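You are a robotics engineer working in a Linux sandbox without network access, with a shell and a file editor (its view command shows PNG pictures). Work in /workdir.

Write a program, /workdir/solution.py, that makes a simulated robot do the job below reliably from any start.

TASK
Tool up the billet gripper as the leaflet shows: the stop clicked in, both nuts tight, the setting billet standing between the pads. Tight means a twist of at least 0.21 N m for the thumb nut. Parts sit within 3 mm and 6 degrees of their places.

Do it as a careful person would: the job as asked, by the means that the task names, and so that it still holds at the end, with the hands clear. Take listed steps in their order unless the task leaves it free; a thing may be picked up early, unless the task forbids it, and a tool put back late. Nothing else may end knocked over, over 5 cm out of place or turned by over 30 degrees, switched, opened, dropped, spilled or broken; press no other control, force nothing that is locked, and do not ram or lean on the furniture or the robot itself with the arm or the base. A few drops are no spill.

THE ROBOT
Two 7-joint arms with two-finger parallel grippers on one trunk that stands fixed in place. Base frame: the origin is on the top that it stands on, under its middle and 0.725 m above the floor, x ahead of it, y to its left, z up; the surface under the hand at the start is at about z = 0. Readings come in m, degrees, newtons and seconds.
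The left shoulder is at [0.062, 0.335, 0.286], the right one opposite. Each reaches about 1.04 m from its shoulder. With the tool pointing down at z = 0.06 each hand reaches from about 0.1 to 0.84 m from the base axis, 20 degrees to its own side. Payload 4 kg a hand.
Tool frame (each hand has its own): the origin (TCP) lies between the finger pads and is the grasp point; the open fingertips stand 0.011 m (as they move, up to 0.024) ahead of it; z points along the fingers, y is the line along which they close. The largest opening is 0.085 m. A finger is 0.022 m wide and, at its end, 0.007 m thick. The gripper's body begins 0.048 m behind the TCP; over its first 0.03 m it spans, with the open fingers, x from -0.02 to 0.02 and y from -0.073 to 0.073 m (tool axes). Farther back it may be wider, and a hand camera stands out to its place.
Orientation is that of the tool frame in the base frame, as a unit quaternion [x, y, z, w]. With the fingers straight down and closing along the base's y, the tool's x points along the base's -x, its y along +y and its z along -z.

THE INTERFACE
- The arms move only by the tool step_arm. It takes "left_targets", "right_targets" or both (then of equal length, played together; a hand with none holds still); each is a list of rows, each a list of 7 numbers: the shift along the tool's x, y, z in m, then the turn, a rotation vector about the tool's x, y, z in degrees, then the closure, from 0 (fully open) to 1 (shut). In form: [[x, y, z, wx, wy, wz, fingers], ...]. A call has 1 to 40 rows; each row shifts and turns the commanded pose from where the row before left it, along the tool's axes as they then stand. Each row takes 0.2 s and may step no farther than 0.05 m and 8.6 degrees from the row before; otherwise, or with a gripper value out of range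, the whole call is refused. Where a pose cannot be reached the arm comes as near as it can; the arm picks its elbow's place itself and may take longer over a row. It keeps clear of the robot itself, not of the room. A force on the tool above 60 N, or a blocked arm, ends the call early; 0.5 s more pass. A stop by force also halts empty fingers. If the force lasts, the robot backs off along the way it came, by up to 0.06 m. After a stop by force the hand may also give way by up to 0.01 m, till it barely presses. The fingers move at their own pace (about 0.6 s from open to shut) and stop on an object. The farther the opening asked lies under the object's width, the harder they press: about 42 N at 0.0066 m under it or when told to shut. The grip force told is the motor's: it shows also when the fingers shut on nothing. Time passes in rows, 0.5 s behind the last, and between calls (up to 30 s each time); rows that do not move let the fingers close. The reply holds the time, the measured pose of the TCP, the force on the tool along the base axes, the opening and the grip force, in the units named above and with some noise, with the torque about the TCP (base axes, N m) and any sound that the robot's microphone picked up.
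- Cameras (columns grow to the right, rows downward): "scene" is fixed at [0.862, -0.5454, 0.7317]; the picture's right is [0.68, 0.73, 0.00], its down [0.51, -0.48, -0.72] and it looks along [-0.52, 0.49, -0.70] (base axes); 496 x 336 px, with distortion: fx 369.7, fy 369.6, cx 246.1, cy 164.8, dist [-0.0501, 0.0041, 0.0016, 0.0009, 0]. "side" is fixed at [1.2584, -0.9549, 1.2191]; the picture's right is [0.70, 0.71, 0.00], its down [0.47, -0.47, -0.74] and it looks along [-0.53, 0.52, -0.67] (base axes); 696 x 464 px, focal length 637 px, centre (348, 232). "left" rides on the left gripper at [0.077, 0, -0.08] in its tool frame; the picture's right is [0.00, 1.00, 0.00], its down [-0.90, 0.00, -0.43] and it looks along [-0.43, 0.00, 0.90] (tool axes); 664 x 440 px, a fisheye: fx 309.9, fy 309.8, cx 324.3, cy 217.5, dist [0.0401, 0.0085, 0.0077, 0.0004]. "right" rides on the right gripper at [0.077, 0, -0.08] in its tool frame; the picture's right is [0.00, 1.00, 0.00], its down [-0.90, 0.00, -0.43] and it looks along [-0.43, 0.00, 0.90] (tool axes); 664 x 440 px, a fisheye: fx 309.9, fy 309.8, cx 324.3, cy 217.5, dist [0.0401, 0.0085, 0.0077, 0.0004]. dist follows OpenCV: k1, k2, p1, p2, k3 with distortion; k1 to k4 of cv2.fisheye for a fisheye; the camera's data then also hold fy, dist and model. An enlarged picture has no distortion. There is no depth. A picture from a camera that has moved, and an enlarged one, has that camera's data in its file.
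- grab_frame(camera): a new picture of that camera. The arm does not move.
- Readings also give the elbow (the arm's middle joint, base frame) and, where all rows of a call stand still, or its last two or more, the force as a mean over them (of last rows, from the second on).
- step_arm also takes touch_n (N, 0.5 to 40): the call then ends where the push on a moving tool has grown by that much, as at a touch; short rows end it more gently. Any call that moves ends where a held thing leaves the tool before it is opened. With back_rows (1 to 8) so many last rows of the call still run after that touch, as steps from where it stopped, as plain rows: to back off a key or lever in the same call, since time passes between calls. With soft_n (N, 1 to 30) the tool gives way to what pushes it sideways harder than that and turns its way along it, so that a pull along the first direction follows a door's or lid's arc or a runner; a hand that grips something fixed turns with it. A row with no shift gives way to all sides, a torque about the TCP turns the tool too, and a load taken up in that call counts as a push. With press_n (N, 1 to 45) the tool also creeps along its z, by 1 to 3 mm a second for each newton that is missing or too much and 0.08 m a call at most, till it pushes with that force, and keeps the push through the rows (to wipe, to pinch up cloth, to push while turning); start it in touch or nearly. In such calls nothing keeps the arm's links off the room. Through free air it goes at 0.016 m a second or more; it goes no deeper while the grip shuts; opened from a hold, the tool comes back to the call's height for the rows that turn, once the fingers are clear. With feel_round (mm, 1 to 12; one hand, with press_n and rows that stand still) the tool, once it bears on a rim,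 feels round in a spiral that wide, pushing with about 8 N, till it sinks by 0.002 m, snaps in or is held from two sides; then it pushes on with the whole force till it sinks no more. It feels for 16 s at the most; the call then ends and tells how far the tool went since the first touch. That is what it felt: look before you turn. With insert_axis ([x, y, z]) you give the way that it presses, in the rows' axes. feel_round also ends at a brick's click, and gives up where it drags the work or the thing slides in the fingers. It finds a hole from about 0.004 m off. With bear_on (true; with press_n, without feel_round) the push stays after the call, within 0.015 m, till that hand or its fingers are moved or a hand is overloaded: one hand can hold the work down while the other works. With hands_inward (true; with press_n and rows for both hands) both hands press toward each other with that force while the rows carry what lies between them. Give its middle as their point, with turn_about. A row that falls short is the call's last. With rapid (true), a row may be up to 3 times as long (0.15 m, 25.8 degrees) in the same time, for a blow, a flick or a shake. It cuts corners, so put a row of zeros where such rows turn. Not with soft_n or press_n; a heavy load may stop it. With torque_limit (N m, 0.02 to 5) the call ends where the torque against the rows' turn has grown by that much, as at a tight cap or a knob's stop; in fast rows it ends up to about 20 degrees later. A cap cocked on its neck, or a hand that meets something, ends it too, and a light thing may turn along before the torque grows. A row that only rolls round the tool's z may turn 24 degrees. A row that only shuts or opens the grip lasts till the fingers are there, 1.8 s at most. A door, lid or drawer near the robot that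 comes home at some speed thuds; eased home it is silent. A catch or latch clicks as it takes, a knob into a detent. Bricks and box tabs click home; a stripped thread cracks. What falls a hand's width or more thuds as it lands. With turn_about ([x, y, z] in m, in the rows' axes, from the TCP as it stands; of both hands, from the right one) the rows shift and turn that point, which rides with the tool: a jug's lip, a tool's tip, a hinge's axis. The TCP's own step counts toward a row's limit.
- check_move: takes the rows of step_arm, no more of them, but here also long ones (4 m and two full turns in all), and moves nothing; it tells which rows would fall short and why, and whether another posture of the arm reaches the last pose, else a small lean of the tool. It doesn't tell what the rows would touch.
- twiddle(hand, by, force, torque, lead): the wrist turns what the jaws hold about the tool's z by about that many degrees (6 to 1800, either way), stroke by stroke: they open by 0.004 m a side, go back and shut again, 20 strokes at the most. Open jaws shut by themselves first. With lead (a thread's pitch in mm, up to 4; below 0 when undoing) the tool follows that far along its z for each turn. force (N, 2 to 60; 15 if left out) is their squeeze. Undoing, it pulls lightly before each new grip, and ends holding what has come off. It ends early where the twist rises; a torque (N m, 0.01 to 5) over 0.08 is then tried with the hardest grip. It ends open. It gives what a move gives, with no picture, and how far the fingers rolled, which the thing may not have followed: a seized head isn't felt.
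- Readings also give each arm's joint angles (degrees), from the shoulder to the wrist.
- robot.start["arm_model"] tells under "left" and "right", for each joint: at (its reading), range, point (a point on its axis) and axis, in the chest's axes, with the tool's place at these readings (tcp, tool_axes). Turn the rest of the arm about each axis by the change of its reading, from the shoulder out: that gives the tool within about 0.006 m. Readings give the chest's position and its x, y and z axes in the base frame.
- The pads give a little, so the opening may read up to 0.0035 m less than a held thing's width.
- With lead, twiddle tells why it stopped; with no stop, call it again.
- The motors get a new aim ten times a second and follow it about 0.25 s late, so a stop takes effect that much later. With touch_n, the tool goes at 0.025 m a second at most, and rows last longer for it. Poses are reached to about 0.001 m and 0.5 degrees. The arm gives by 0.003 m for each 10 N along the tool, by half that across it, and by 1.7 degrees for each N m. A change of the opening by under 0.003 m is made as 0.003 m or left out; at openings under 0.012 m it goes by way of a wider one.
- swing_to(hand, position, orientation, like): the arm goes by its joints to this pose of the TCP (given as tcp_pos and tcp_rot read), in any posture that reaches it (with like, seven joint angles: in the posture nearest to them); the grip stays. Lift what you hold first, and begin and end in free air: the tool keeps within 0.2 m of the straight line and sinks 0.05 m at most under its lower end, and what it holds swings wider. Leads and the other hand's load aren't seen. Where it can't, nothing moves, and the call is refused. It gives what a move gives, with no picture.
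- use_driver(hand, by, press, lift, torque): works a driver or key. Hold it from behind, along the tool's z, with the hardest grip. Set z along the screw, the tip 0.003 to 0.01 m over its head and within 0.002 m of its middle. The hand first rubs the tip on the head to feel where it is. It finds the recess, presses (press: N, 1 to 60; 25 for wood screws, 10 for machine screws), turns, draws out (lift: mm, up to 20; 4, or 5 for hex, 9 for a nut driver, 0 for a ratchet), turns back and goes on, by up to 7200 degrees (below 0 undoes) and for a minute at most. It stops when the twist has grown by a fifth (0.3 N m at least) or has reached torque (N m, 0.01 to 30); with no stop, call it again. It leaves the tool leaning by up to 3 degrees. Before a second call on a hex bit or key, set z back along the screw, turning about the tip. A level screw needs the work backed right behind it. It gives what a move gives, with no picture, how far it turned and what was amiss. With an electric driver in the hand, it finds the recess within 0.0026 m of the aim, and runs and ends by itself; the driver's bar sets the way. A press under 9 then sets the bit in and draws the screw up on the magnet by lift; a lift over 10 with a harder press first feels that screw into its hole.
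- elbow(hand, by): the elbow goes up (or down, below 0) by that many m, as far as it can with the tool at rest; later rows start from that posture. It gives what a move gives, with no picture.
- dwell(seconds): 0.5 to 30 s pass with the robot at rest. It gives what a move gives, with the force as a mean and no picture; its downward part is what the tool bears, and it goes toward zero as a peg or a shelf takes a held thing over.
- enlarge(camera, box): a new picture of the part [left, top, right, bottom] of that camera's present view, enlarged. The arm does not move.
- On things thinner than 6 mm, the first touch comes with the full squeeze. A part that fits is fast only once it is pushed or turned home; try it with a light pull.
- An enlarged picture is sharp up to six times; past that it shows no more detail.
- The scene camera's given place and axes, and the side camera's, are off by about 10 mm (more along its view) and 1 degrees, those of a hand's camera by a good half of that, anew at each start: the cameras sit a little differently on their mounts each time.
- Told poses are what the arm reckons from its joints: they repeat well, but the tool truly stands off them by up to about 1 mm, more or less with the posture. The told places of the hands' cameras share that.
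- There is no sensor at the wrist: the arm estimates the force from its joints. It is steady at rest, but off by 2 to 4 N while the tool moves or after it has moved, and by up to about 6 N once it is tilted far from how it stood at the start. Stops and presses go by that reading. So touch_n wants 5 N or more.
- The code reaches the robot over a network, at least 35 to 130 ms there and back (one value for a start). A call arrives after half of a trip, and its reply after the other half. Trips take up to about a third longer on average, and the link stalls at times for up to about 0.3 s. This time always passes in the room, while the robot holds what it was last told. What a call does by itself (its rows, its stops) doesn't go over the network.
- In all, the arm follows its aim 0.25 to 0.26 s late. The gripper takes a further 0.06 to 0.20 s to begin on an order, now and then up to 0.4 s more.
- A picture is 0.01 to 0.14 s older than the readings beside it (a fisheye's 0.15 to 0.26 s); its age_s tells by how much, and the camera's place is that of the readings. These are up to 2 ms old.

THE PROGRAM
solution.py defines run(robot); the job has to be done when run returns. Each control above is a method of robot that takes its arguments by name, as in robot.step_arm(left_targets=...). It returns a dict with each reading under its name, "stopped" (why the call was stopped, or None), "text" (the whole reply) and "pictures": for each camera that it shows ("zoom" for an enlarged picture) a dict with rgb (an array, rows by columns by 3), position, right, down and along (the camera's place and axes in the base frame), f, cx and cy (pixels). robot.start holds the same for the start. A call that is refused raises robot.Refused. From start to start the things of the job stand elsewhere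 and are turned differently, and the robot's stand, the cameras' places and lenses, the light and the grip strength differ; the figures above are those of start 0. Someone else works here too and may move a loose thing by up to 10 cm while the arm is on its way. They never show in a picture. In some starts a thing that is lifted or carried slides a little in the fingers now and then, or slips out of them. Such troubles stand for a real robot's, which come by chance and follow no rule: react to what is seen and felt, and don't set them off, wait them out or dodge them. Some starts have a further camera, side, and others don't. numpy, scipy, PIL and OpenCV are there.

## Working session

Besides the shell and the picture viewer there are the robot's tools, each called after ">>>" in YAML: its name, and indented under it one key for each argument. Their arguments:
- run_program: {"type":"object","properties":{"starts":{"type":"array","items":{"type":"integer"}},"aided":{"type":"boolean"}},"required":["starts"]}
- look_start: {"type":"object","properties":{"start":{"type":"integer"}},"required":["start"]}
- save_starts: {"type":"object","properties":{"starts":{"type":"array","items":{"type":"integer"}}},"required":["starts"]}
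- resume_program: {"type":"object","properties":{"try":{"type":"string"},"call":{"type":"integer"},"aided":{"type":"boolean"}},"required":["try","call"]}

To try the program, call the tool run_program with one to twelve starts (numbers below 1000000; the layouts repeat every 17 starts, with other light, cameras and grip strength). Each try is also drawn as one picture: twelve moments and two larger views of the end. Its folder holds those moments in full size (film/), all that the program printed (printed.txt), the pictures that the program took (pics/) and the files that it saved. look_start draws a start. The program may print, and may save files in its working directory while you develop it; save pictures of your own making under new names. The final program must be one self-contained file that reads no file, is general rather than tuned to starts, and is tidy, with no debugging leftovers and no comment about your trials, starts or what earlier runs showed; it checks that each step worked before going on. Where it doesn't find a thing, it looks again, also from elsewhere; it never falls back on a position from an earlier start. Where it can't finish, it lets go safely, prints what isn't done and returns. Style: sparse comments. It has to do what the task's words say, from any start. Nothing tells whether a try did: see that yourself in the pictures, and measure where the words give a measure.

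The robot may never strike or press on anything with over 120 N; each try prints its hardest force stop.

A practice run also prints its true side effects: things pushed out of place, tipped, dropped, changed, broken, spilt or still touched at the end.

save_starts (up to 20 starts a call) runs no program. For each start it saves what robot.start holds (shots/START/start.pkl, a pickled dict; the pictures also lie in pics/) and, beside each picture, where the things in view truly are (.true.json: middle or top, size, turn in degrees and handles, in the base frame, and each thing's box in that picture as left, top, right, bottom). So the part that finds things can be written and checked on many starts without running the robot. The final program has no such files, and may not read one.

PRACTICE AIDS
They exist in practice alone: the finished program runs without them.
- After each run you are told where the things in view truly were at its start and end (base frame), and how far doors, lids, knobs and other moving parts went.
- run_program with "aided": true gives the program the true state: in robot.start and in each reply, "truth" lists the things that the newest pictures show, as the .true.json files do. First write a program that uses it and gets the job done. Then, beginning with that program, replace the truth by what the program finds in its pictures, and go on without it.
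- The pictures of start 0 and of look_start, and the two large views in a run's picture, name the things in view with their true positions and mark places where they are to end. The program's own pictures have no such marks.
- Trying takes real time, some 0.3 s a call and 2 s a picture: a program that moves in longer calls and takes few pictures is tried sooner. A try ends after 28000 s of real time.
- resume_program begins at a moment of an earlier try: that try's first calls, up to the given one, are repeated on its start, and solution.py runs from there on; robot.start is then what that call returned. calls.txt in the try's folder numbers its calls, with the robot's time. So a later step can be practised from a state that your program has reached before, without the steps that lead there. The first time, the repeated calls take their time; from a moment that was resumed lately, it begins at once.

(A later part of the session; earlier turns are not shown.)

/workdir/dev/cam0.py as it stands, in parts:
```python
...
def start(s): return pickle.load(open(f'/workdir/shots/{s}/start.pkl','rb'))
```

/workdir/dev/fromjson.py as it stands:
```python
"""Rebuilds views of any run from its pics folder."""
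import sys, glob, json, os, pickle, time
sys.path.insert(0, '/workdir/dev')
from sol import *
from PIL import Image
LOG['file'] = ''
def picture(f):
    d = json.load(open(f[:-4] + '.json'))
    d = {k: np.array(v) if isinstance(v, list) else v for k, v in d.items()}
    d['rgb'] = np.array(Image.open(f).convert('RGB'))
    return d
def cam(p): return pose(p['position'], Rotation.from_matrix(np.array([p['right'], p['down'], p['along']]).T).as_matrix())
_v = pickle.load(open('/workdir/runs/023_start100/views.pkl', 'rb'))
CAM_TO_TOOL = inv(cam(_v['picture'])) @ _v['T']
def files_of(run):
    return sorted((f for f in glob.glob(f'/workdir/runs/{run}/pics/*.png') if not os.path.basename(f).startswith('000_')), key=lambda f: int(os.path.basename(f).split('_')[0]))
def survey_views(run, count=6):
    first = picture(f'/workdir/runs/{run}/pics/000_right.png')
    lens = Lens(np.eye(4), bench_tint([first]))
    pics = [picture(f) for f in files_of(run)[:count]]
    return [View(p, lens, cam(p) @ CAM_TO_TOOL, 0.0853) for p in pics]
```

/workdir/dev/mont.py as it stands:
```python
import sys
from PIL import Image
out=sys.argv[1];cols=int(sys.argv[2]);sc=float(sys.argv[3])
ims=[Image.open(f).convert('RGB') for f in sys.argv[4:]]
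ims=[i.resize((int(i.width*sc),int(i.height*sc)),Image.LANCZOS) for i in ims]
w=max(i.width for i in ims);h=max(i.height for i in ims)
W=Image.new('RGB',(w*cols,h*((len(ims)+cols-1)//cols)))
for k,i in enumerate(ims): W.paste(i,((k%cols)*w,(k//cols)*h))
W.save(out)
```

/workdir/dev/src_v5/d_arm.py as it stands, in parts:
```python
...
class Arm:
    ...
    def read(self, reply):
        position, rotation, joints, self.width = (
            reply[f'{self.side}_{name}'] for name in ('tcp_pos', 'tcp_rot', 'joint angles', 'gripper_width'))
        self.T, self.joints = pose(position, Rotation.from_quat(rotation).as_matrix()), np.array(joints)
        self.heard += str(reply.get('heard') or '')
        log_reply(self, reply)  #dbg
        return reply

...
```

>>> run_program:
  starts: [113,124,125,126,127,128,129,130,131,132,133,134]

```text
start 113: the program ran to its end; ended at 968 s after 295 calls; force stops 0; side effects: none; picture: runs/026_start113/film.png
truly, at the start (base frame, m): gripper finger middle [0.269, 0.044, 0.026], turned 9.0 degrees; jaw pad middle [0.342, 0.026, 0.027], turned 174.0 degrees; gripper finger middle [0.434, 0.037, 0.026], turned -82.0 degrees; jaw pad middle [0.588, 0.043, 0.027], turned 166.0 degrees; setting billet middle [0.829, -0.032, 0.04], turned 0.0 degrees; thumb nut middle [0.338, -0.164, 0.009], turned 110.0 degrees; thumb nut middle [0.747, -0.114, 0.009], turned 76.0 degrees; end stop middle [0.235, -0.184, 0.015], turned 118.0 degrees; leaflet middle [0.616, 0.245, 0.133], turned 6.0 degrees
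truly, at the end (base frame, m): gripper finger middle [0.563, -0.068, 0.091], turned 0.0 degrees; jaw pad middle [0.475, -0.068, 0.104], turned 180.0 degrees; gripper finger middle [0.437, -0.068, 0.091], turned -180.0 degrees; jaw pad middle [0.525, -0.069, 0.104], turned 0.0 degrees; setting billet middle [0.499, -0.069, 0.113], turned 0.0 degrees; thumb nut middle [0.415, -0.068, 0.085], turned 81.0 degrees; thumb nut middle [0.585, -0.068, 0.085], turned -39.0 degrees; end stop middle [0.5, -0.068, 0.058], turned 89.0 degrees; leaflet middle [0.616, 0.245, 0.133], turned 6.0 degrees
The gripper is tooled up

start 124: the program ran to its end; ended at 1060 s after 340 calls; force stops 0; side effects: none; picture: runs/026_start124/film.png
truly, at the start (base frame, m): gripper finger middle [0.25, -0.192, 0.026], turned 162.0 degrees; jaw pad middle [0.533, -0.189, 0.027], turned 24.0 degrees; gripper finger middle [0.825, -0.004, 0.026], turned -94.0 degrees; jaw pad middle [0.637, -0.054, 0.027], turned -4.0 degrees; setting billet middle [0.743, -0.157, 0.04], turned -33.0 degrees; thumb nut middle [0.377, -0.072, 0.009], turned 117.0 degrees; thumb nut middle [0.635, -0.124, 0.009], turned -115.0 degrees; end stop middle [0.179, -0.069, 0.015], turned 65.0 degrees; leaflet middle [0.482, 0.135, 0.133], turned 6.0 degrees
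truly, at the end (base frame, m): gripper finger middle [0.562, -0.068, 0.091], turned 0.0 degrees; jaw pad middle [0.475, -0.068, 0.104], turned 180.0 degrees; gripper finger middle [0.437, -0.068, 0.091], turned 180.0 degrees; jaw pad middle [0.525, -0.068, 0.104], turned 0.0 degrees; setting billet middle [0.5, -0.068, 0.113], turned -90.0 degrees; thumb nut middle [0.415, -0.068, 0.085], turned 170.0 degrees; thumb nut middle [0.585, -0.068, 0.085], turned -66.0 degrees; end stop middle [0.5, -0.068, 0.058], turned 23.0 degrees; leaflet middle [0.482, 0.135, 0.133], turned 6.0 degrees
The gripper is tooled up

start 125: the program ran to its end; ended at 945 s after 296 calls; force stops 0; side effects: none; picture: runs/026_start125/film.png
truly, at the start (base frame, m): gripper finger middle [0.348, 0.001, 0.026], turned -121.0 degrees; jaw pad middle [0.361, -0.094, 0.027], turned 35.0 degrees; gripper finger middle [0.581, -0.179, 0.026], turned -168.0 degrees; jaw pad middle [0.657, -0.21, 0.027], turned -9.0 degrees; setting billet middle [0.805, -0.052, 0.04], turned -3.0 degrees; thumb nut middle [0.267, -0.182, 0.009], turned 56.0 degrees; thumb nut middle [0.665, -0.047, 0.009], turned -157.0 degrees; end stop middle [0.203, -0.168, 0.015], turned 138.0 degrees; leaflet middle [0.505, 0.268, 0.133], turned -6.0 degrees
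truly, at the end (base frame, m): gripper finger middle [0.563, -0.068, 0.091], turned 0.0 degrees; jaw pad middle [0.475, -0.068, 0.104], turned 180.0 degrees; gripper finger middle [0.437, -0.068, 0.091], turned 180.0 degrees; jaw pad middle [0.525, -0.068, 0.104], turned 0.0 degrees; setting billet middle [0.501, -0.068, 0.113], turned 0.0 degrees; thumb nut middle [0.415, -0.068, 0.085], turned -71.0 degrees; thumb nut middle [0.585, -0.068, 0.085], turned -106.0 degrees; end stop middle [0.5, -0.068, 0.058], turned 94.0 degrees; leaflet middle [0.505, 0.268, 0.133], turned -6.0 degrees
The gripper is tooled up

start 126: the program ran to its end; ended at 1284 s after 437 calls; force stops 0; side effects: none; picture: runs/026_start126/film.png
truly, at the start (base frame, m): gripper finger middle [0.31, 0.079, 0.026], turned 22.0 degrees; jaw pad middle [0.319, -0.026, 0.027], turned -160.0 degrees; gripper finger middle [0.462, -0.188, 0.026], turned -69.0 degrees; jaw pad middle [0.578, 0.021, 0.027], turned -24.0 degrees; setting billet middle [0.794, -0.179, 0.04], turned -32.0 degrees; thumb nut middle [0.312, -0.116, 0.009], turned 125.0 degrees; thumb nut middle [0.717, -0.198, 0.009], turned -6.0 degrees; end stop middle [0.173, -0.121, 0.015], turned 151.0 degrees; leaflet middle [0.555, 0.242, 0.133], turned 2.0 degrees
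truly, at the end (base frame, m): gripper finger middle [0.438, -0.068, 0.091], turned -180.0 degrees; jaw pad middle [0.525, -0.068, 0.104], turned 0.0 degrees; gripper finger middle [0.562, -0.068, 0.091], turned 0.0 degrees; jaw pad middle [0.475, -0.067, 0.104], turned -180.0 degrees; setting billet middle [0.501, -0.068, 0.113], turned 0.0 degrees; thumb nut middle [0.585, -0.068, 0.085], turned -168.0 degrees; thumb nut middle [0.415, -0.068, 0.085], turned 19.0 degrees; end stop middle [0.5, -0.068, 0.058], turned 110.0 degrees; leaflet middle [0.555, 0.242, 0.133], turned 2.0 degrees
The gripper is tooled up

start 127: the program ran to its end; ended at 917 s after 293 calls; force stops 0; side effects: none; picture: runs/026_start127/film.png
truly, at the start (base frame, m): gripper finger middle [0.182, -0.026, 0.026], turned -9.0 degrees; jaw pad middle [0.444, -0.118, 0.027], turned 95.0 degrees; gripper finger middle [0.543, 0.054, 0.026], turned 122.0 degrees; jaw pad middle [0.558, -0.228, 0.027], turned -34.0 degrees; setting billet middle [0.725, -0.032, 0.04], turned 21.0 degrees; thumb nut middle [0.379, -0.137, 0.009], turned 97.0 degrees; thumb nut middle [0.719, -0.244, 0.009], turned -20.0 degrees; end stop middle [0.301, -0.142, 0.015], turned 100.0 degrees; leaflet middle [0.509, 0.242, 0.133], turned 8.0 degrees
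truly, at the end (base frame, m): gripper finger middle [0.563, -0.068, 0.091], turned 0.0 degrees; jaw pad middle [0.476, -0.067, 0.104], turned -180.0 degrees; gripper finger middle [0.438, -0.067, 0.091], turned -179.0 degrees; jaw pad middle [0.525, -0.068, 0.104], turned 0.0 degrees; setting billet middle [0.5, -0.067, 0.113], turned 0.0 degrees; thumb nut middle [0.415, -0.068, 0.085], turned -130.0 degrees; thumb nut middle [0.585, -0.068, 0.085], turned -89.0 degrees; end stop middle [0.5, -0.068, 0.058], turned 98.0 degrees; leaflet middle [0.509, 0.242, 0.133], turned 8.0 degrees
The gripper is tooled up

start 128: the program ran to its end; ended at 1259 s after 410 calls; force stops 0; side effects: none; picture: runs/026_start128/film.png
truly, at the start (base frame, m): gripper finger middle [0.492, -0.254, 0.026], turned 91.0 degrees; jaw pad middle [0.324, -0.057, 0.027], turned 171.0 degrees; gripper finger middle [0.614, 0.013, 0.026], turned 48.0 degrees; jaw pad middle [0.598, -0.161, 0.027], turned 17.0 degrees; setting billet middle [0.795, -0.092, 0.04], turned -22.0 degrees; thumb nut middle [0.261, -0.149, 0.009], turned 114.0 degrees; thumb nut middle [0.712, -0.038, 0.009], turned 111.0 degrees; end stop middle [0.251, 0.041, 0.015], turned 112.0 degrees; leaflet middle [0.43, 0.257, 0.133], turned -16.0 degrees
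truly, at the end (base frame, m): gripper finger middle [0.563, -0.068, 0.091], turned 0.0 degrees; jaw pad middle [0.475, -0.068, 0.104], turned 180.0 degrees; gripper finger middle [0.438, -0.068, 0.091], turned -180.0 degrees; jaw pad middle [0.525, -0.068, 0.104], turned 0.0 degrees; setting billet middle [0.499, -0.069, 0.113], turned 0.0 degrees; thumb nut middle [0.415, -0.068, 0.085], turned 3.0 degrees; thumb nut middle [0.585, -0.068, 0.085], turned -165.0 degrees; end stop middle [0.5, -0.068, 0.058], turned -4.0 degrees; leaflet middle [0.43, 0.257, 0.133], turned -16.0 degrees
The gripper is tooled up

start 129: the program ran to its end; ended at 1016 s after 333 calls; force stops 0; side effects: none; picture: runs/026_start129/film.png
truly, at the start (base frame, m): gripper finger middle [0.48, -0.208, 0.026], turned -159.0 degrees; jaw pad middle [0.424, 0.022, 0.027], turned -169.0 degrees; gripper finger middle [0.616, -0.258, 0.026], turned -24.0 degrees; jaw pad middle [0.675, -0.042, 0.027], turned 12.0 degrees; setting billet middle [0.713, 0.024, 0.04], turned -30.0 degrees; thumb nut middle [0.295, -0.014, 0.009], turned 122.0 degrees; thumb nut middle [0.599, -0.149, 0.009], turned 106.0 degrees; end stop middle [0.263, -0.087, 0.015], turned -178.0 degrees; leaflet middle [0.473, 0.228, 0.133], turned 12.0 degrees
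truly, at the end (base frame, m): gripper finger middle [0.438, -0.068, 0.091], turned 180.0 degrees; jaw pad middle [0.476, -0.068, 0.104], turned -180.0 degrees; gripper finger middle [0.562, -0.068, 0.091], turned 0.0 degrees; jaw pad middle [0.525, -0.068, 0.104], turned 0.0 degrees; setting billet middle [0.501, -0.069, 0.113], turned 0.0 degrees; thumb nut middle [0.415, -0.068, 0.085], turned 81.0 degrees; thumb nut middle [0.585, -0.068, 0.085], turned 143.0 degrees; end stop middle [0.5, -0.068, 0.058], turned 171.0 degrees; leaflet middle [0.473, 0.228, 0.133], turned 12.0 degrees
The gripper is tooled up

start 130: the program ran to its end; ended at 1087 s after 359 calls; force stops 0; side effects: none; picture: runs/026_start130/film.png
truly, at the start (base frame, m): gripper finger middle [0.269, 0.044, 0.026], turned 9.0 degrees; jaw pad middle [0.342, 0.026, 0.027], turned 174.0 degrees; gripper finger middle [0.434, 0.037, 0.026], turned -82.0 degrees; jaw pad middle [0.588, 0.043, 0.027], turned 166.0 degrees; setting billet middle [0.829, -0.032, 0.04], turned 0.0 degrees; thumb nut middle [0.338, -0.164, 0.009], turned 110.0 degrees; thumb nut middle [0.747, -0.114, 0.009], turned 76.0 degrees; end stop middle [0.235, -0.184, 0.015], turned 118.0 degrees; leaflet middle [0.616, 0.245, 0.133], turned 6.0 degrees
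truly, at the end (base frame, m): gripper finger middle [0.562, -0.067, 0.091], turned 0.0 degrees; jaw pad middle [0.525, -0.067, 0.104], turned 0.0 degrees; gripper finger middle [0.437, -0.067, 0.091], turned -180.0 degrees; jaw pad middle [0.475, -0.067, 0.104], turned 180.0 degrees; setting billet middle [0.501, -0.068, 0.113], turned 0.0 degrees; thumb nut middle [0.415, -0.068, 0.085], turned 81.0 degrees; thumb nut middle [0.585, -0.068, 0.085], turned 174.0 degrees; end stop middle [0.5, -0.068, 0.058], turned 99.0 degrees; leaflet middle [0.616, 0.245, 0.133], turned 6.0 degrees
The gripper is tooled up

start 131: the program ran to its end; ended at 1033 s after 323 calls; force stops 0; side effects: none; picture: runs/026_start131/film.png
truly, at the start (base frame, m): gripper finger middle [0.307, 0.287, 0.026], turned -13.0 degrees; jaw pad middle [0.279, 0.221, 0.027], turned 95.0 degrees; gripper finger middle [0.339, -0.072, 0.026], turned -28.0 degrees; jaw pad middle [0.179, -0.033, 0.027], turned -122.0 degrees; setting billet middle [0.077, -0.074, 0.04], turned -114.0 degrees; thumb nut middle [0.077, 0.236, 0.009], turned -165.0 degrees; thumb nut middle [0.198, -0.171, 0.009], turned -69.0 degrees; end stop middle [0.231, 0.333, 0.015], turned -19.0 degrees; leaflet middle [0.564, 0.05, 0.133], turned -78.0 degrees
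truly, at the end (base frame, m): gripper finger middle [0.232, 0.163, 0.091], turned 90.0 degrees; jaw pad middle [0.233, 0.076, 0.104], turned -90.0 degrees; gripper finger middle [0.232, 0.038, 0.091], turned -90.0 degrees; jaw pad middle [0.233, 0.125, 0.104], turned 90.0 degrees; setting billet middle [0.232, 0.1, 0.113], turned -180.0 degrees; thumb nut middle [0.232, 0.015, 0.085], turned 51.0 degrees; thumb nut middle [0.232, 0.185, 0.085], turned -95.0 degrees; end stop middle [0.232, 0.1, 0.058], turned -63.0 degrees; leaflet middle [0.564, 0.05, 0.133], turned -78.0 degrees
The gripper is tooled up

start 132: the program ran to its end; ended at 948 s after 307 calls; force stops 0; side effects: none; picture: runs/026_start132/film.png
truly, at the start (base frame, m): gripper finger middle [0.271, -0.15, 0.026], turned -42.0 degrees; jaw pad middle [0.238, -0.037, 0.027], turned -176.0 degrees; gripper finger middle [0.379, 0.054, 0.026], turned -83.0 degrees; jaw pad middle [0.467, -0.186, 0.027], turned 1.0 degrees; setting billet middle [0.631, -0.038, 0.04], turned -5.0 degrees; thumb nut middle [0.166, -0.11, 0.009], turned 19.0 degrees; thumb nut middle [0.555, 0.032, 0.009], turned 42.0 degrees; end stop middle [0.154, 0.031, 0.015], turned -127.0 degrees; leaflet middle [0.469, 0.251, 0.133], turned 0.0 degrees
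truly, at the end (base frame, m): gripper finger middle [0.462, -0.068, 0.091], turned 0.0 degrees; jaw pad middle [0.375, -0.068, 0.104], turned -180.0 degrees; gripper finger middle [0.338, -0.068, 0.091], turned -180.0 degrees; jaw pad middle [0.425, -0.068, 0.104], turned 1.0 degrees; setting billet middle [0.4, -0.069, 0.113], turned 0.0 degrees; thumb nut middle [0.315, -0.068, 0.085], turned -143.0 degrees; thumb nut middle [0.485, -0.068, 0.085], turned -129.0 degrees; end stop middle [0.4, -0.068, 0.058], turned -172.0 degrees; leaflet middle [0.469, 0.251, 0.133], turned 0.0 degrees
The gripper is tooled up

start 133: the program ran to its end; ended at 923 s after 291 calls; force stops 0; side effects: none; picture: runs/026_start133/film.png
truly, at the start (base frame, m): gripper finger middle [0.545, -0.028, 0.026], turned -165.0 degrees; jaw pad middle [0.248, -0.202, 0.027], turned 65.0 degrees; gripper finger middle [0.308, 0.017, 0.026], turned 15.0 degrees; jaw pad middle [0.517, -0.152, 0.027], turned 12.0 degrees; setting billet middle [0.617, -0.164, 0.04], turned -30.0 degrees; thumb nut middle [0.195, -0.048, 0.009], turned 94.0 degrees; thumb nut middle [0.666, -0.075, 0.009], turned 67.0 degrees; end stop middle [0.111, -0.047, 0.015], turned 74.0 degrees; leaflet middle [0.508, 0.23, 0.133], turned 9.0 degrees
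truly, at the end (base frame, m): gripper finger middle [0.462, -0.068, 0.091], turned 0.0 degrees; jaw pad middle [0.425, -0.068, 0.104], turned 0.0 degrees; gripper finger middle [0.338, -0.068, 0.091], turned 180.0 degrees; jaw pad middle [0.375, -0.068, 0.104], turned 180.0 degrees; setting billet middle [0.4, -0.067, 0.113], turned 90.0 degrees; thumb nut middle [0.315, -0.068, 0.085], turned 60.0 degrees; thumb nut middle [0.485, -0.068, 0.085], turned 51.0 degrees; end stop middle [0.4, -0.068, 0.058], turned 93.0 degrees; leaflet middle [0.508, 0.23, 0.133], turned 9.0 degrees
The gripper is tooled up

start 134: the program ran to its end; ended at 971 s after 317 calls; force stops 0; side effects: none; picture: runs/026_start134/film.png
truly, at the start (base frame, m): gripper finger middle [0.467, 0.019, 0.026], turned 162.0 degrees; jaw pad middle [0.35, -0.203, 0.027], turned 25.0 degrees; gripper finger middle [0.626, -0.028, 0.026], turned 54.0 degrees; jaw pad middle [0.549, -0.046, 0.027], turned -23.0 degrees; setting billet middle [0.728, -0.069, 0.04], turned 68.0 degrees; thumb nut middle [0.17, 0.035, 0.009], turned -110.0 degrees; thumb nut middle [0.572, -0.236, 0.009], turned 86.0 degrees; end stop middle [0.104, -0.035, 0.015], turned 31.0 degrees; leaflet middle [0.443, 0.2, 0.133], turned 7.0 degrees
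truly, at the end (base frame, m): gripper finger middle [0.338, -0.068, 0.091], turned -180.0 degrees; jaw pad middle [0.425, -0.068, 0.104], turned 0.0 degrees; gripper finger middle [0.462, -0.068, 0.091], turned 0.0 degrees; jaw pad middle [0.375, -0.068, 0.104], turned -180.0 degrees; setting billet middle [0.4, -0.068, 0.113], turned 0.0 degrees; thumb nut middle [0.485, -0.068, 0.085], turned -179.0 degrees; thumb nut middle [0.315, -0.068, 0.085], turned -27.0 degrees; end stop middle [0.4, -0.068, 0.058], turned 67.0 degrees; leaflet middle [0.443, 0.2, 0.133], turned 7.0 degrees
The gripper is tooled up
```

```bash
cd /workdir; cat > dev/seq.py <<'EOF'
"""Searches in a run without a log: the pictures before and after each."""
from fromjson import *
ims=[]
for run in sys.argv[1:]:
    F=files_of(run)[10:]; wide=[json.load(open(f[:-4]+'.json')).get('model')=='fisheye' for f in F]
    s=''.join('W' if w else 'z' for w in wide); import re
    ev=[(os.path.basename(F[m.start()-1])[:3],len(m.group())-1,os.path.basename(F[m.end()])[:3]) for m in re.finditer('W{3,}',s)]
    tw=open(f'/workdir/runs/{run}/calls.txt').read().count('twiddle')
    print(run,s,ev,'twiddles',tw)
EOF
cd dev; python3 seq.py $(cd ../runs; ls -d 026_*)
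```

```text
026_start113 WzzzzzWzzzzWzzzzWzzzzzWzzzzzWzzzzWzzzzWzzzz [] twiddles 12
026_start124 WzzzzzWzzzzWzzWzzzzWzzzzzWzzzzzWzzzzWzzzzWzWWWWWzzzz [('326', 4, '357')] twiddles 12
026_start125 WzzzzzWzzzzWzzzzWzzzzzWzzzzzWzzzzWzzzzWzzzz [] twiddles 12
026_start126 WzzzzzWzzzzWzWWWWzzzzWzWWWWzzzzzWzzWzWzWzWzzWzzzzzWzWWWWzzzzWzzzzWzzzz [('123', 3, '150'), ('180', 3, '211'), ('375', 3, '402')] twiddles 12
026_start127 WzzzzzWzzzzWzzzzWzzzzzWzzzzzWzzzzWzzzzWzzzz [] twiddles 12
026_start128 WzWWWWzWWWWzzWzzWzzzzzWzzzzWzzzzWzzzzzWzzzzzWzWWWWzzzzWzzzzWzzzz [('050', 3, '079'), ('079', 3, '113'), ('348', 3, '375')] twiddles 12
026_start129 WzWWWWWzWzzzzzWzzzzWzzzzWzzzzzzzWzzzzzWzzzzWzzzzWzzzz [('050', 4, '085')] twiddles 12
026_start130 WzzzzzWzzzzWzzzzWzzzzzWzzzzzWzWWWWzzzzWzzWzzWzzzzWzzzz [('249', 3, '277')] twiddles 12
026_start131 WzzzzzWzWWWWzzzzWzzzzWzzzzzWzzzzzWzzzzWzzWzzzzWzzzz [('097', 3, '116')] twiddles 12
026_start132 WzzzzzWzzzzWzzzzWzzzzzWzzzzzzzWzzzzWzzzzWzzzz [] twiddles 12
026_start133 WzzzzzWzzzzWzzzzWzzzzzWzzzzzWzzzzWzzzzWzzzz [] twiddles 12
026_start134 WWzzzzzWzzzzWzzWzzzzWzzzzzWzzzzzWzzzzWzzzzWzzzz [] twiddles 12
```

```bash
cd /workdir; F=""; for e in 124:326 124:357 126:123 126:150 126:180 126:211 126:375 126:402 128:050 128:079 128:113 128:348 128:375 129:050 129:085 130:249 130:277 131:097 131:116; do F="$F $(ls runs/026_start${e%:*}/pics/${e#*:}_*.png)"; done; python3 dev/mont.py pics/m.png 8 0.24 $F; python3 - <<'EOF'
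import re
for s in (124,126,128,129,130,131):
    L=[l.split()[3] for l in open(f'/workdir/runs/026_start{s}/calls.txt') if len(l.split())>3]
    c=''.join({'step_arm':'s','swing_to':'w','dwell':'','grab_frame':'G','enlarge':'E','twiddle':'t'}.get(x,'?') for x in L)
    print(s,[m.group(1) for m in re.finditer(r'GE([sw]+)G(?!E)',c)])
EOF
```

```text
124 ['ssssswsswsw']
126 ['sssssswsw', 'ssssswsswsw', 'ssssswsswsw']
128 ['sssssswsw', 'ssssswsswsw', 'ssssswsswsw']
129 ['ssssssswsw']
130 ['ssssswwsswsw']
131 ['sw']
```

View /workdir/pics/m.png

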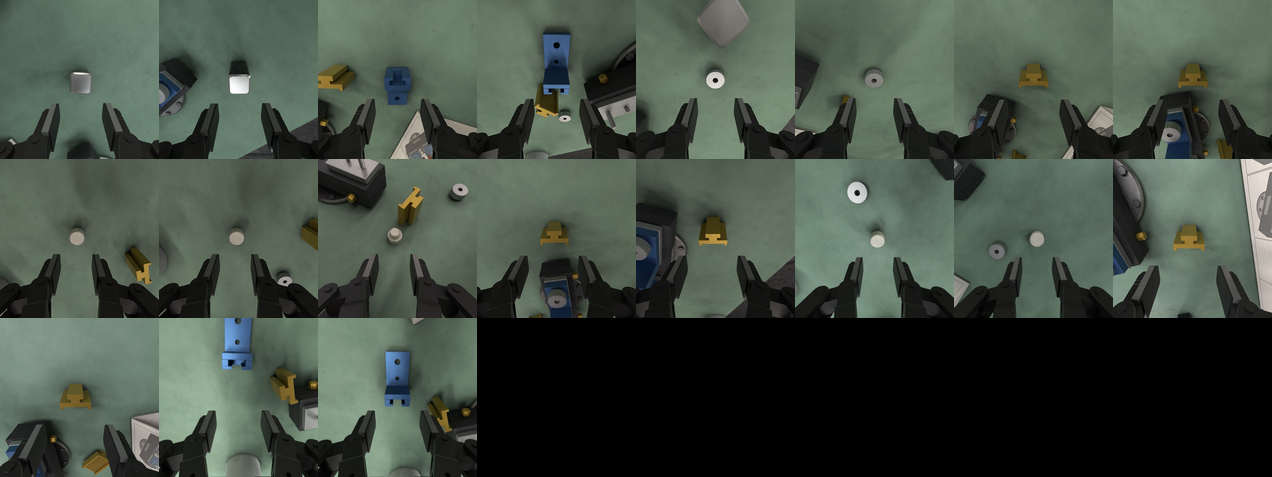

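View /workdir/runs/026_start126/film.png

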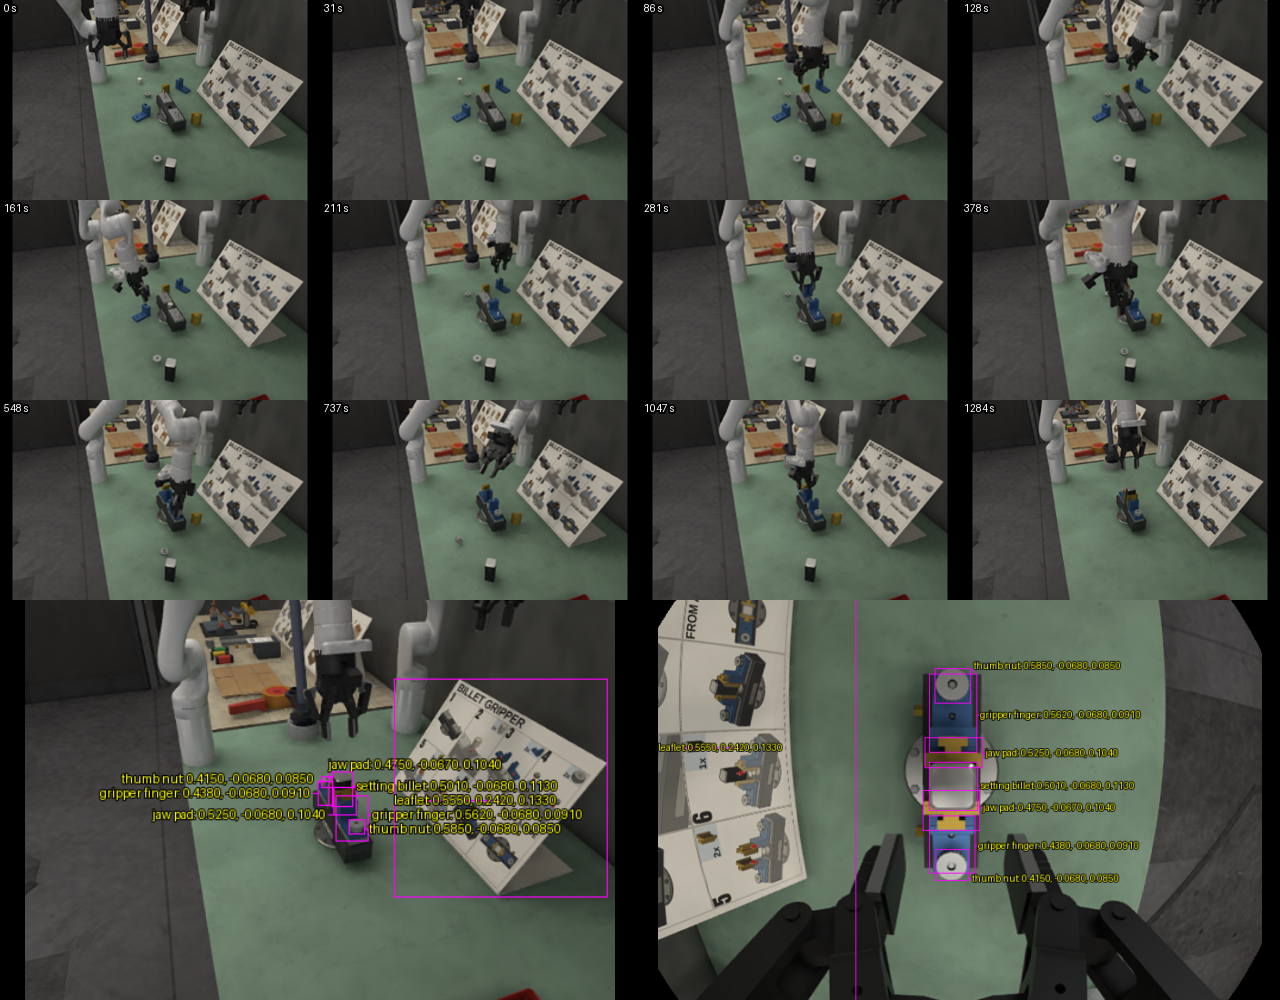

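```bash
cd /workdir; md5sum solution.py
```

```text
78ba413a4881641f756906d31650004d  solution.py
```

>>> run_program:
  starts: [135,136,137,138,139,140,141,142,143,144,145,146]

```text
start 135: the program ran to its end; ended at 1309 s after 472 calls; force stops 0; side effects: none; picture: runs/027_start135/film.png
truly, at the start (base frame, m): gripper finger middle [0.473, 0.049, 0.026], turned -111.0 degrees; jaw pad middle [0.362, 0.006, 0.027], turned -162.0 degrees; gripper finger middle [0.557, 0.058, 0.026], turned -72.0 degrees; jaw pad middle [0.649, 0.002, 0.027], turned 108.0 degrees; setting billet middle [0.723, 0.029, 0.04], turned -4.0 degrees; thumb nut middle [0.354, -0.066, 0.009], turned 106.0 degrees; thumb nut middle [0.628, -0.2, 0.009], turned 97.0 degrees; end stop middle [0.273, -0.215, 0.015], turned 127.0 degrees; leaflet middle [0.491, 0.267, 0.133], turned -10.0 degrees
truly, at the end (base frame, m): gripper finger middle [0.562, -0.068, 0.091], turned 0.0 degrees; jaw pad middle [0.525, -0.067, 0.104], turned 0.0 degrees; gripper finger middle [0.438, -0.068, 0.091], turned -180.0 degrees; jaw pad middle [0.476, -0.068, 0.104], turned 180.0 degrees; setting billet middle [0.501, -0.066, 0.113], turned 0.0 degrees; thumb nut middle [0.415, -0.068, 0.085], turned 83.0 degrees; thumb nut middle [0.585, -0.068, 0.085], turned 83.0 degrees; end stop middle [0.5, -0.068, 0.058], turned 113.0 degrees; leaflet middle [0.491, 0.267, 0.133], turned -10.0 degrees
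The gripper is tooled up

start 136: the program ran to its end; ended at 1242 s after 439 calls; force stops 0; side effects: none; picture: runs/027_start136/film.png
truly, at the start (base frame, m): gripper finger middle [0.32, -0.137, 0.026], turned -145.0 degrees; jaw pad middle [0.266, -0.043, 0.027], turned 171.0 degrees; gripper finger middle [0.626, -0.021, 0.026], turned 73.0 degrees; jaw pad middle [0.536, -0.056, 0.027], turned 171.0 degrees; setting billet middle [0.736, -0.151, 0.04], turned -142.0 degrees; thumb nut middle [0.244, -0.157, 0.009], turned 54.0 degrees; thumb nut middle [0.492, -0.14, 0.009], turned 124.0 degrees; end stop middle [0.117, -0.154, 0.015], turned 69.0 degrees; leaflet middle [0.501, 0.25, 0.133], turned -16.0 degrees
truly, at the end (base frame, m): gripper finger middle [0.338, -0.068, 0.091], turned -180.0 degrees; jaw pad middle [0.376, -0.068, 0.104], turned 180.0 degrees; gripper finger middle [0.462, -0.068, 0.091], turned 0.0 degrees; jaw pad middle [0.425, -0.069, 0.104], turned 0.0 degrees; setting billet middle [0.4, -0.068, 0.113], turned -180.0 degrees; thumb nut middle [0.485, -0.068, 0.085], turned -97.0 degrees; thumb nut middle [0.315, -0.068, 0.085], turned -140.0 degrees; end stop middle [0.4, -0.068, 0.058], turned 166.0 degrees; leaflet middle [0.501, 0.25, 0.133], turned -16.0 degrees
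The gripper is tooled up

start 137: the program ran to its end; ended at 1022 s after 334 calls; force stops 0; side effects: none; picture: runs/027_start137/film.png
truly, at the start (base frame, m): gripper finger middle [0.271, -0.254, 0.026], turned -12.0 degrees; jaw pad middle [0.269, -0.083, 0.027], turned 101.0 degrees; gripper finger middle [0.641, -0.279, 0.026], turned -13.0 degrees; jaw pad middle [0.447, -0.188, 0.027], turned -106.0 degrees; setting billet middle [0.664, 0.041, 0.04], turned 10.0 degrees; thumb nut middle [0.192, -0.121, 0.009], turned 73.0 degrees; thumb nut middle [0.561, -0.127, 0.009], turned 60.0 degrees; end stop middle [0.22, -0.178, 0.015], turned -102.0 degrees; leaflet middle [0.39, 0.158, 0.133], turned -6.0 degrees
truly, at the end (base frame, m): gripper finger middle [0.338, -0.067, 0.091], turned -180.0 degrees; jaw pad middle [0.376, -0.067, 0.104], turned -180.0 degrees; gripper finger middle [0.462, -0.068, 0.091], turned 0.0 degrees; jaw pad middle [0.425, -0.068, 0.104], turned 0.0 degrees; setting billet middle [0.4, -0.068, 0.113], turned -90.0 degrees; thumb nut middle [0.315, -0.068, 0.085], turned -130.0 degrees; thumb nut middle [0.485, -0.068, 0.085], turned -102.0 degrees; end stop middle [0.4, -0.068, 0.058], turned -1.0 degrees; leaflet middle [0.39, 0.158, 0.133], turned -6.0 degrees
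The gripper is tooled up

start 138: the program ran to its end; ended at 1468 s after 498 calls; force stops 0; side effects: none; picture: runs/027_start138/film.png
truly, at the start (base frame, m): gripper finger middle [0.247, -0.101, 0.026], turned -172.0 degrees; jaw pad middle [0.086, 0.114, 0.027], turned 146.0 degrees; gripper finger middle [0.367, -0.208, 0.026], turned -132.0 degrees; jaw pad middle [0.12, -0.039, 0.027], turned 8.0 degrees; setting billet middle [0.215, -0.23, 0.04], turned -94.0 degrees; thumb nut middle [0.262, 0.231, 0.009], turned 10.0 degrees; thumb nut middle [0.158, -0.152, 0.009], turned 146.0 degrees; end stop middle [0.342, 0.272, 0.015], turned 23.0 degrees; red scrap tray middle [0.268, -0.5, 0.015], turned -90.0 degrees; leaflet middle [0.547, 0.081, 0.133], turned -69.0 degrees; leaflet middle [0.559, -0.75, 0.133], turned -90.0 degrees; clamp flange middle [0.238, -0.8, 0.08], turned -90.0 degrees; new contact wheel middle [0.238, -0.8, 0.054], turned -90.0 degrees
truly, at the end (base frame, m): gripper finger middle [0.232, -0.012, 0.091], turned -90.0 degrees; jaw pad middle [0.232, 0.026, 0.104], turned -90.0 degrees; gripper finger middle [0.232, 0.113, 0.091], turned 90.0 degrees; jaw pad middle [0.233, 0.075, 0.104], turned 90.0 degrees; setting billet middle [0.231, 0.051, 0.113], turned 180.0 degrees; thumb nut middle [0.232, 0.135, 0.085], turned 145.0 degrees; thumb nut middle [0.232, -0.035, 0.085], turned -148.0 degrees; end stop middle [0.232, 0.05, 0.058], turned 13.0 degrees; leaflet middle [0.547, 0.081, 0.133], turned -69.0 degrees
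The gripper is tooled up

start 139: the program ran to its end; ended at 950 s after 308 calls; force stops 0; side effects: none; picture: runs/027_start139/film.png
truly, at the start (base frame, m): gripper finger middle [0.578, -0.164, 0.026], turned 6.0 degrees; jaw pad middle [0.349, 0.001, 0.027], turned -171.0 degrees; gripper finger middle [0.691, 0.078, 0.026], turned 143.0 degrees; jaw pad middle [0.64, -0.23, 0.027], turned 6.0 degrees; setting billet middle [0.695, -0.18, 0.04], turned -64.0 degrees; thumb nut middle [0.357, -0.065, 0.009], turned 73.0 degrees; thumb nut middle [0.618, -0.016, 0.009], turned 76.0 degrees; end stop middle [0.236, -0.213, 0.015], turned 70.0 degrees; leaflet middle [0.481, 0.258, 0.133], turned 8.0 degrees
truly, at the end (base frame, m): gripper finger middle [0.563, -0.068, 0.091], turned 0.0 degrees; jaw pad middle [0.475, -0.068, 0.104], turned 180.0 degrees; gripper finger middle [0.438, -0.068, 0.091], turned 180.0 degrees; jaw pad middle [0.525, -0.068, 0.104], turned 0.0 degrees; setting billet middle [0.5, -0.069, 0.113], turned -90.0 degrees; thumb nut middle [0.415, -0.068, 0.085], turned 44.0 degrees; thumb nut middle [0.585, -0.068, 0.085], turned -12.0 degrees; end stop middle [0.5, -0.068, 0.058], turned 47.0 degrees; leaflet middle [0.481, 0.258, 0.133], turned 8.0 degrees
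The gripper is tooled up

start 140: the program ran to its end; ended at 947 s after 293 calls; force stops 0; side effects: none; picture: runs/027_start140/film.png
truly, at the start (base frame, m): gripper finger middle [0.214, 0.168, 0.026], turned 76.0 degrees; jaw pad middle [0.093, 0.074, 0.027], turned 161.0 degrees; gripper finger middle [0.282, -0.149, 0.026], turned 107.0 degrees; jaw pad middle [0.09, -0.131, 0.027], turned -104.0 degrees; setting billet middle [0.266, -0.328, 0.04], turned -115.0 degrees; thumb nut middle [0.004, 0.198, 0.009], turned -112.0 degrees; thumb nut middle [0.21, -0.197, 0.009], turned -30.0 degrees; end stop middle [0.241, 0.273, 0.015], turned 10.0 degrees; leaflet middle [0.476, -0.054, 0.133], turned -97.0 degrees; red scrap tray middle [0.218, -0.55, 0.015], turned -90.0 degrees
truly, at the end (base frame, m): gripper finger middle [0.182, -0.062, 0.091], turned -90.0 degrees; jaw pad middle [0.182, -0.025, 0.104], turned -90.0 degrees; gripper finger middle [0.182, 0.062, 0.091], turned 90.0 degrees; jaw pad middle [0.182, 0.024, 0.104], turned 90.0 degrees; setting billet middle [0.183, 0.0, 0.113], turned 0.0 degrees; thumb nut middle [0.182, 0.085, 0.085], turned 178.0 degrees; thumb nut middle [0.182, -0.085, 0.085], turned -43.0 degrees; end stop middle [0.182, 0.0, 0.058], turned 15.0 degrees; leaflet middle [0.476, -0.054, 0.133], turned -97.0 degrees
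The gripper is tooled up

start 141: the program ran to its end; ended at 1267 s after 406 calls; force stops 0; side effects: none; picture: runs/027_start141/film.png
truly, at the start (base frame, m): gripper finger middle [0.25, -0.192, 0.026], turned 162.0 degrees; jaw pad middle [0.533, -0.189, 0.027], turned 24.0 degrees; gripper finger middle [0.825, -0.004, 0.026], turned -94.0 degrees; jaw pad middle [0.637, -0.054, 0.027], turned -4.0 degrees; setting billet middle [0.743, -0.157, 0.04], turned -33.0 degrees; thumb nut middle [0.377, -0.072, 0.009], turned 117.0 degrees; thumb nut middle [0.635, -0.124, 0.009], turned -115.0 degrees; end stop middle [0.179, -0.069, 0.015], turned 65.0 degrees; leaflet middle [0.482, 0.135, 0.133], turned 6.0 degrees
truly, at the end (base frame, m): gripper finger middle [0.563, -0.067, 0.091], turned 0.0 degrees; jaw pad middle [0.525, -0.068, 0.104], turned 0.0 degrees; gripper finger middle [0.438, -0.068, 0.091], turned -180.0 degrees; jaw pad middle [0.476, -0.068, 0.104], turned 180.0 degrees; setting billet middle [0.5, -0.068, 0.113], turned 0.0 degrees; thumb nut middle [0.415, -0.068, 0.085], turned 169.0 degrees; thumb nut middle [0.585, -0.068, 0.085], turned -66.0 degrees; end stop middle [0.5, -0.068, 0.058], turned 25.0 degrees; leaflet middle [0.482, 0.135, 0.133], turned 6.0 degrees
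The gripper is tooled up

start 142: the program ran to its end; ended at 1004 s after 324 calls; force stops 0; side effects: none; picture: runs/027_start142/film.png
truly, at the start (base frame, m): gripper finger middle [0.348, 0.001, 0.026], turned -121.0 degrees; jaw pad middle [0.361, -0.095, 0.027], turned 35.0 degrees; gripper finger middle [0.581, -0.179, 0.026], turned -168.0 degrees; jaw pad middle [0.657, -0.21, 0.027], turned -9.0 degrees; setting billet middle [0.805, -0.053, 0.04], turned -3.0 degrees; thumb nut middle [0.267, -0.182, 0.009], turned 56.0 degrees; thumb nut middle [0.665, -0.047, 0.009], turned -157.0 degrees; end stop middle [0.203, -0.168, 0.015], turned 138.0 degrees; leaflet middle [0.505, 0.268, 0.133], turned -6.0 degrees
truly, at the end (base frame, m): gripper finger middle [0.563, -0.068, 0.091], turned 0.0 degrees; jaw pad middle [0.475, -0.068, 0.104], turned -180.0 degrees; gripper finger middle [0.438, -0.068, 0.091], turned 180.0 degrees; jaw pad middle [0.525, -0.069, 0.104], turned 0.0 degrees; setting billet middle [0.5, -0.068, 0.113], turned 0.0 degrees; thumb nut middle [0.415, -0.068, 0.085], turned 36.0 degrees; thumb nut middle [0.585, -0.068, 0.085], turned -97.0 degrees; end stop middle [0.5, -0.068, 0.058], turned 111.0 degrees; leaflet middle [0.505, 0.268, 0.133], turned -6.0 degrees
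The gripper is tooled up

start 143: the program ran to its end; ended at 951 s after 285 calls; force stops 0; side effects: none; picture: runs/027_start143/film.png
truly, at the start (base frame, m): gripper finger middle [0.31, 0.079, 0.026], turned 22.0 degrees; jaw pad middle [0.319, -0.026, 0.027], turned -160.0 degrees; gripper finger middle [0.462, -0.189, 0.026], turned -69.0 degrees; jaw pad middle [0.578, 0.021, 0.027], turned -24.0 degrees; setting billet middle [0.794, -0.179, 0.04], turned -32.0 degrees; thumb nut middle [0.312, -0.116, 0.009], turned 125.0 degrees; thumb nut middle [0.717, -0.198, 0.009], turned -6.0 degrees; end stop middle [0.173, -0.121, 0.015], turned 151.0 degrees; leaflet middle [0.555, 0.242, 0.133], turned 1.0 degrees
truly, at the end (base frame, m): gripper finger middle [0.438, -0.068, 0.091], turned 180.0 degrees; jaw pad middle [0.525, -0.068, 0.104], turned 0.0 degrees; gripper finger middle [0.562, -0.068, 0.091], turned 0.0 degrees; jaw pad middle [0.475, -0.068, 0.104], turned -180.0 degrees; setting billet middle [0.499, -0.069, 0.113], turned 0.0 degrees; thumb nut middle [0.415, -0.068, 0.085], turned 75.0 degrees; thumb nut middle [0.585, -0.068, 0.085], turned -18.0 degrees; end stop middle [0.5, -0.068, 0.058], turned 110.0 degrees; leaflet middle [0.555, 0.242, 0.133], turned 1.0 degrees
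The gripper is tooled up

start 144: the program ran to its end; ended at 939 s after 292 calls; force stops 0; side effects: none; picture: runs/027_start144/film.png
truly, at the start (base frame, m): gripper finger middle [0.182, -0.026, 0.026], turned -9.0 degrees; jaw pad middle [0.444, -0.118, 0.027], turned 95.0 degrees; gripper finger middle [0.543, 0.054, 0.026], turned 122.0 degrees; jaw pad middle [0.558, -0.228, 0.027], turned -34.0 degrees; setting billet middle [0.725, -0.032, 0.04], turned 21.0 degrees; thumb nut middle [0.379, -0.137, 0.009], turned 97.0 degrees; thumb nut middle [0.719, -0.244, 0.009], turned -20.0 degrees; end stop middle [0.301, -0.142, 0.015], turned 100.0 degrees; leaflet middle [0.509, 0.242, 0.133], turned 8.0 degrees
truly, at the end (base frame, m): gripper finger middle [0.562, -0.068, 0.091], turned 0.0 degrees; jaw pad middle [0.476, -0.068, 0.104], turned 180.0 degrees; gripper finger middle [0.438, -0.067, 0.091], turned -180.0 degrees; jaw pad middle [0.525, -0.068, 0.104], turned 0.0 degrees; setting billet middle [0.5, -0.068, 0.113], turned 0.0 degrees; thumb nut middle [0.415, -0.068, 0.085], turned -132.0 degrees; thumb nut middle [0.585, -0.068, 0.085], turned -106.0 degrees; end stop middle [0.5, -0.068, 0.058], turned 98.0 degrees; leaflet middle [0.509, 0.242, 0.133], turned 8.0 degrees
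The gripper is tooled up

start 145: the program ran to its end; ended at 1062 s after 342 calls; force stops 0; side effects: none; picture: runs/027_start145/film.png
truly, at the start (base frame, m): gripper finger middle [0.492, -0.254, 0.026], turned 91.0 degrees; jaw pad middle [0.324, -0.057, 0.027], turned 171.0 degrees; gripper finger middle [0.614, 0.013, 0.026], turned 48.0 degrees; jaw pad middle [0.598, -0.161, 0.027], turned 17.0 degrees; setting billet middle [0.795, -0.092, 0.04], turned -22.0 degrees; thumb nut middle [0.261, -0.149, 0.009], turned 114.0 degrees; thumb nut middle [0.712, -0.038, 0.009], turned 111.0 degrees; end stop middle [0.251, 0.041, 0.015], turned 112.0 degrees; leaflet middle [0.43, 0.257, 0.133], turned -16.0 degrees
truly, at the end (base frame, m): gripper finger middle [0.562, -0.068, 0.091], turned 0.0 degrees; jaw pad middle [0.525, -0.068, 0.104], turned 0.0 degrees; gripper finger middle [0.438, -0.067, 0.091], turned -180.0 degrees; jaw pad middle [0.475, -0.068, 0.104], turned -180.0 degrees; setting billet middle [0.5, -0.069, 0.113], turned 0.0 degrees; thumb nut middle [0.415, -0.068, 0.085], turned 77.0 degrees; thumb nut middle [0.585, -0.068, 0.085], turned 156.0 degrees; end stop middle [0.5, -0.068, 0.058], turned 81.0 degrees; leaflet middle [0.43, 0.257, 0.133], turned -16.0 degrees
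The gripper is tooled up

start 146: the program ran to its end; ended at 909 s after 296 calls; force stops 0; side effects: none; picture: runs/027_start146/film.png
truly, at the start (base frame, m): gripper finger middle [0.48, -0.208, 0.026], turned -159.0 degrees; jaw pad middle [0.424, 0.022, 0.027], turned -169.0 degrees; gripper finger middle [0.616, -0.258, 0.026], turned -24.0 degrees; jaw pad middle [0.675, -0.042, 0.027], turned 12.0 degrees; setting billet middle [0.713, 0.024, 0.04], turned -30.0 degrees; thumb nut middle [0.295, -0.014, 0.009], turned 122.0 degrees; thumb nut middle [0.599, -0.149, 0.009], turned 106.0 degrees; end stop middle [0.263, -0.087, 0.015], turned -178.0 degrees; leaflet middle [0.473, 0.228, 0.133], turned 12.0 degrees
truly, at the end (base frame, m): gripper finger middle [0.437, -0.068, 0.091], turned 180.0 degrees; jaw pad middle [0.475, -0.068, 0.104], turned 180.0 degrees; gripper finger middle [0.562, -0.067, 0.091], turned 0.0 degrees; jaw pad middle [0.525, -0.068, 0.104], turned 0.0 degrees; setting billet middle [0.5, -0.068, 0.113], turned 0.0 degrees; thumb nut middle [0.415, -0.068, 0.085], turned 76.0 degrees; thumb nut middle [0.585, -0.068, 0.085], turned 147.0 degrees; end stop middle [0.5, -0.068, 0.058], turned 156.0 degrees; leaflet middle [0.473, 0.228, 0.133], turned 12.0 degrees
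The gripper is tooled up
```

```bash
cd /workdir; md5sum solution.py; cd dev; python3 seq.py $(cd ../runs; ls -d 027_*) | sed -E 's/ \[.*\] twiddles/ t/'; python3 - <<'EOF'
import re
for s in range(135,147):
    L=[l.split()[3] for l in open(f'/workdir/runs/027_start{s}/calls.txt') if len(l.split())>3]
    c=''.join({'step_arm':'s','swing_to':'w','dwell':'','grab_frame':'G','enlarge':'E','twiddle':'t'}.get(x,'?') for x in L)
    print(s,[m.group(0) for m in re.finditer(r'G?E[sw]+G(?!E)',c)])
EOF
cat ../runs/02[67]_*/printed.txt | sort | uniq -c
```

```text
78ba413a4881641f756906d31650004d  solution.py
027_start135 WzzzzzWzzzzWzzzzWzzzzzWzzzzzWzWWWWzWWWWWzzWzzWzzzzWzWWWWzWzzWzzzzzzzzzzzzWzzzz t 12
027_start136 WzzzzzWzWWWWzzzzWzzWzzzzWzzzzzWzzzzzWzWWWWzzzzWzWWWWWzzWzWzzWzzzzWzzzz t 12
027_start137 WzzzzzWzzzzWzzzzWzzzzzWzWWWWzzzzzWzzzzWzzWzzzzWzzzz t 12
027_start138 WzzzzzWzzzzWzWWWWzzWzzzzWzzzzzWzWWWWWWWWWWWzzWzzWzWWWWWzWzzWzWWWWWzzzzzWzzzzWzzzzWzzzz t 12
027_start139 WzzzzzWzzzzWzzWzzzzWzzzzzWzzzzzWzzzzWzzzzWzzzz t 12
027_start140 WzzzzzWzzzzWzzzzWzzzzzWzzzzzWzzzzWzzzzWzzzz t 12
027_start141 WzzzzzWzzzzWzzWzzzzWzzzzzWzzzzzWzzzzWzzzzWzWWWWWzzWzWWWWWzzWzzzz t 12
027_start142 WzzzzzWzzzzWzzzzWzzzzzWzWWWWWzzzzzWzzzzWzzzzWzzzz t 12
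027_start143 WzzzzzWzzzzWzzzzWzzzzzWzzzzzWzzzzWzzzzWzzzz t 12
027_start144 WzzzzzWzzzzWzzzzWzzzzzWzzzzzWzzzzWzzzzWzzzz t 12
027_start145 WzzzzzWzzzzWzzzzWzWWWWzzzzzWzWWWWzzzzzWzzzzWzzzzWzzzz t 12
027_start146 WzzzzzzzWzzzzWzzzzWzzzzzWzzzzzWzzzzWzzzzWzzzz t 12
135 ['GEssssswwsswswG', 'GEssssssswswG', 'GEssssswwsswswG']
136 ['GEssssswsswswG', 'GEssssssswswG', 'GEssssswsswswG']
137 ['GEssssswsswswG']
138 ['GEsssssswswG', 'GEssssssswswG', 'GEssssswsswswG', 'GEssssssswswG']
139 []
140 []
141 ['GEssssswwssswG', 'GEssssswsswswwG']
142 ['GEssssssswswG']
143 []
144 []
145 ['GEssssswsswswwG', 'GEssssswsswswG']
146 []
     24 The gripper is tooled up
```

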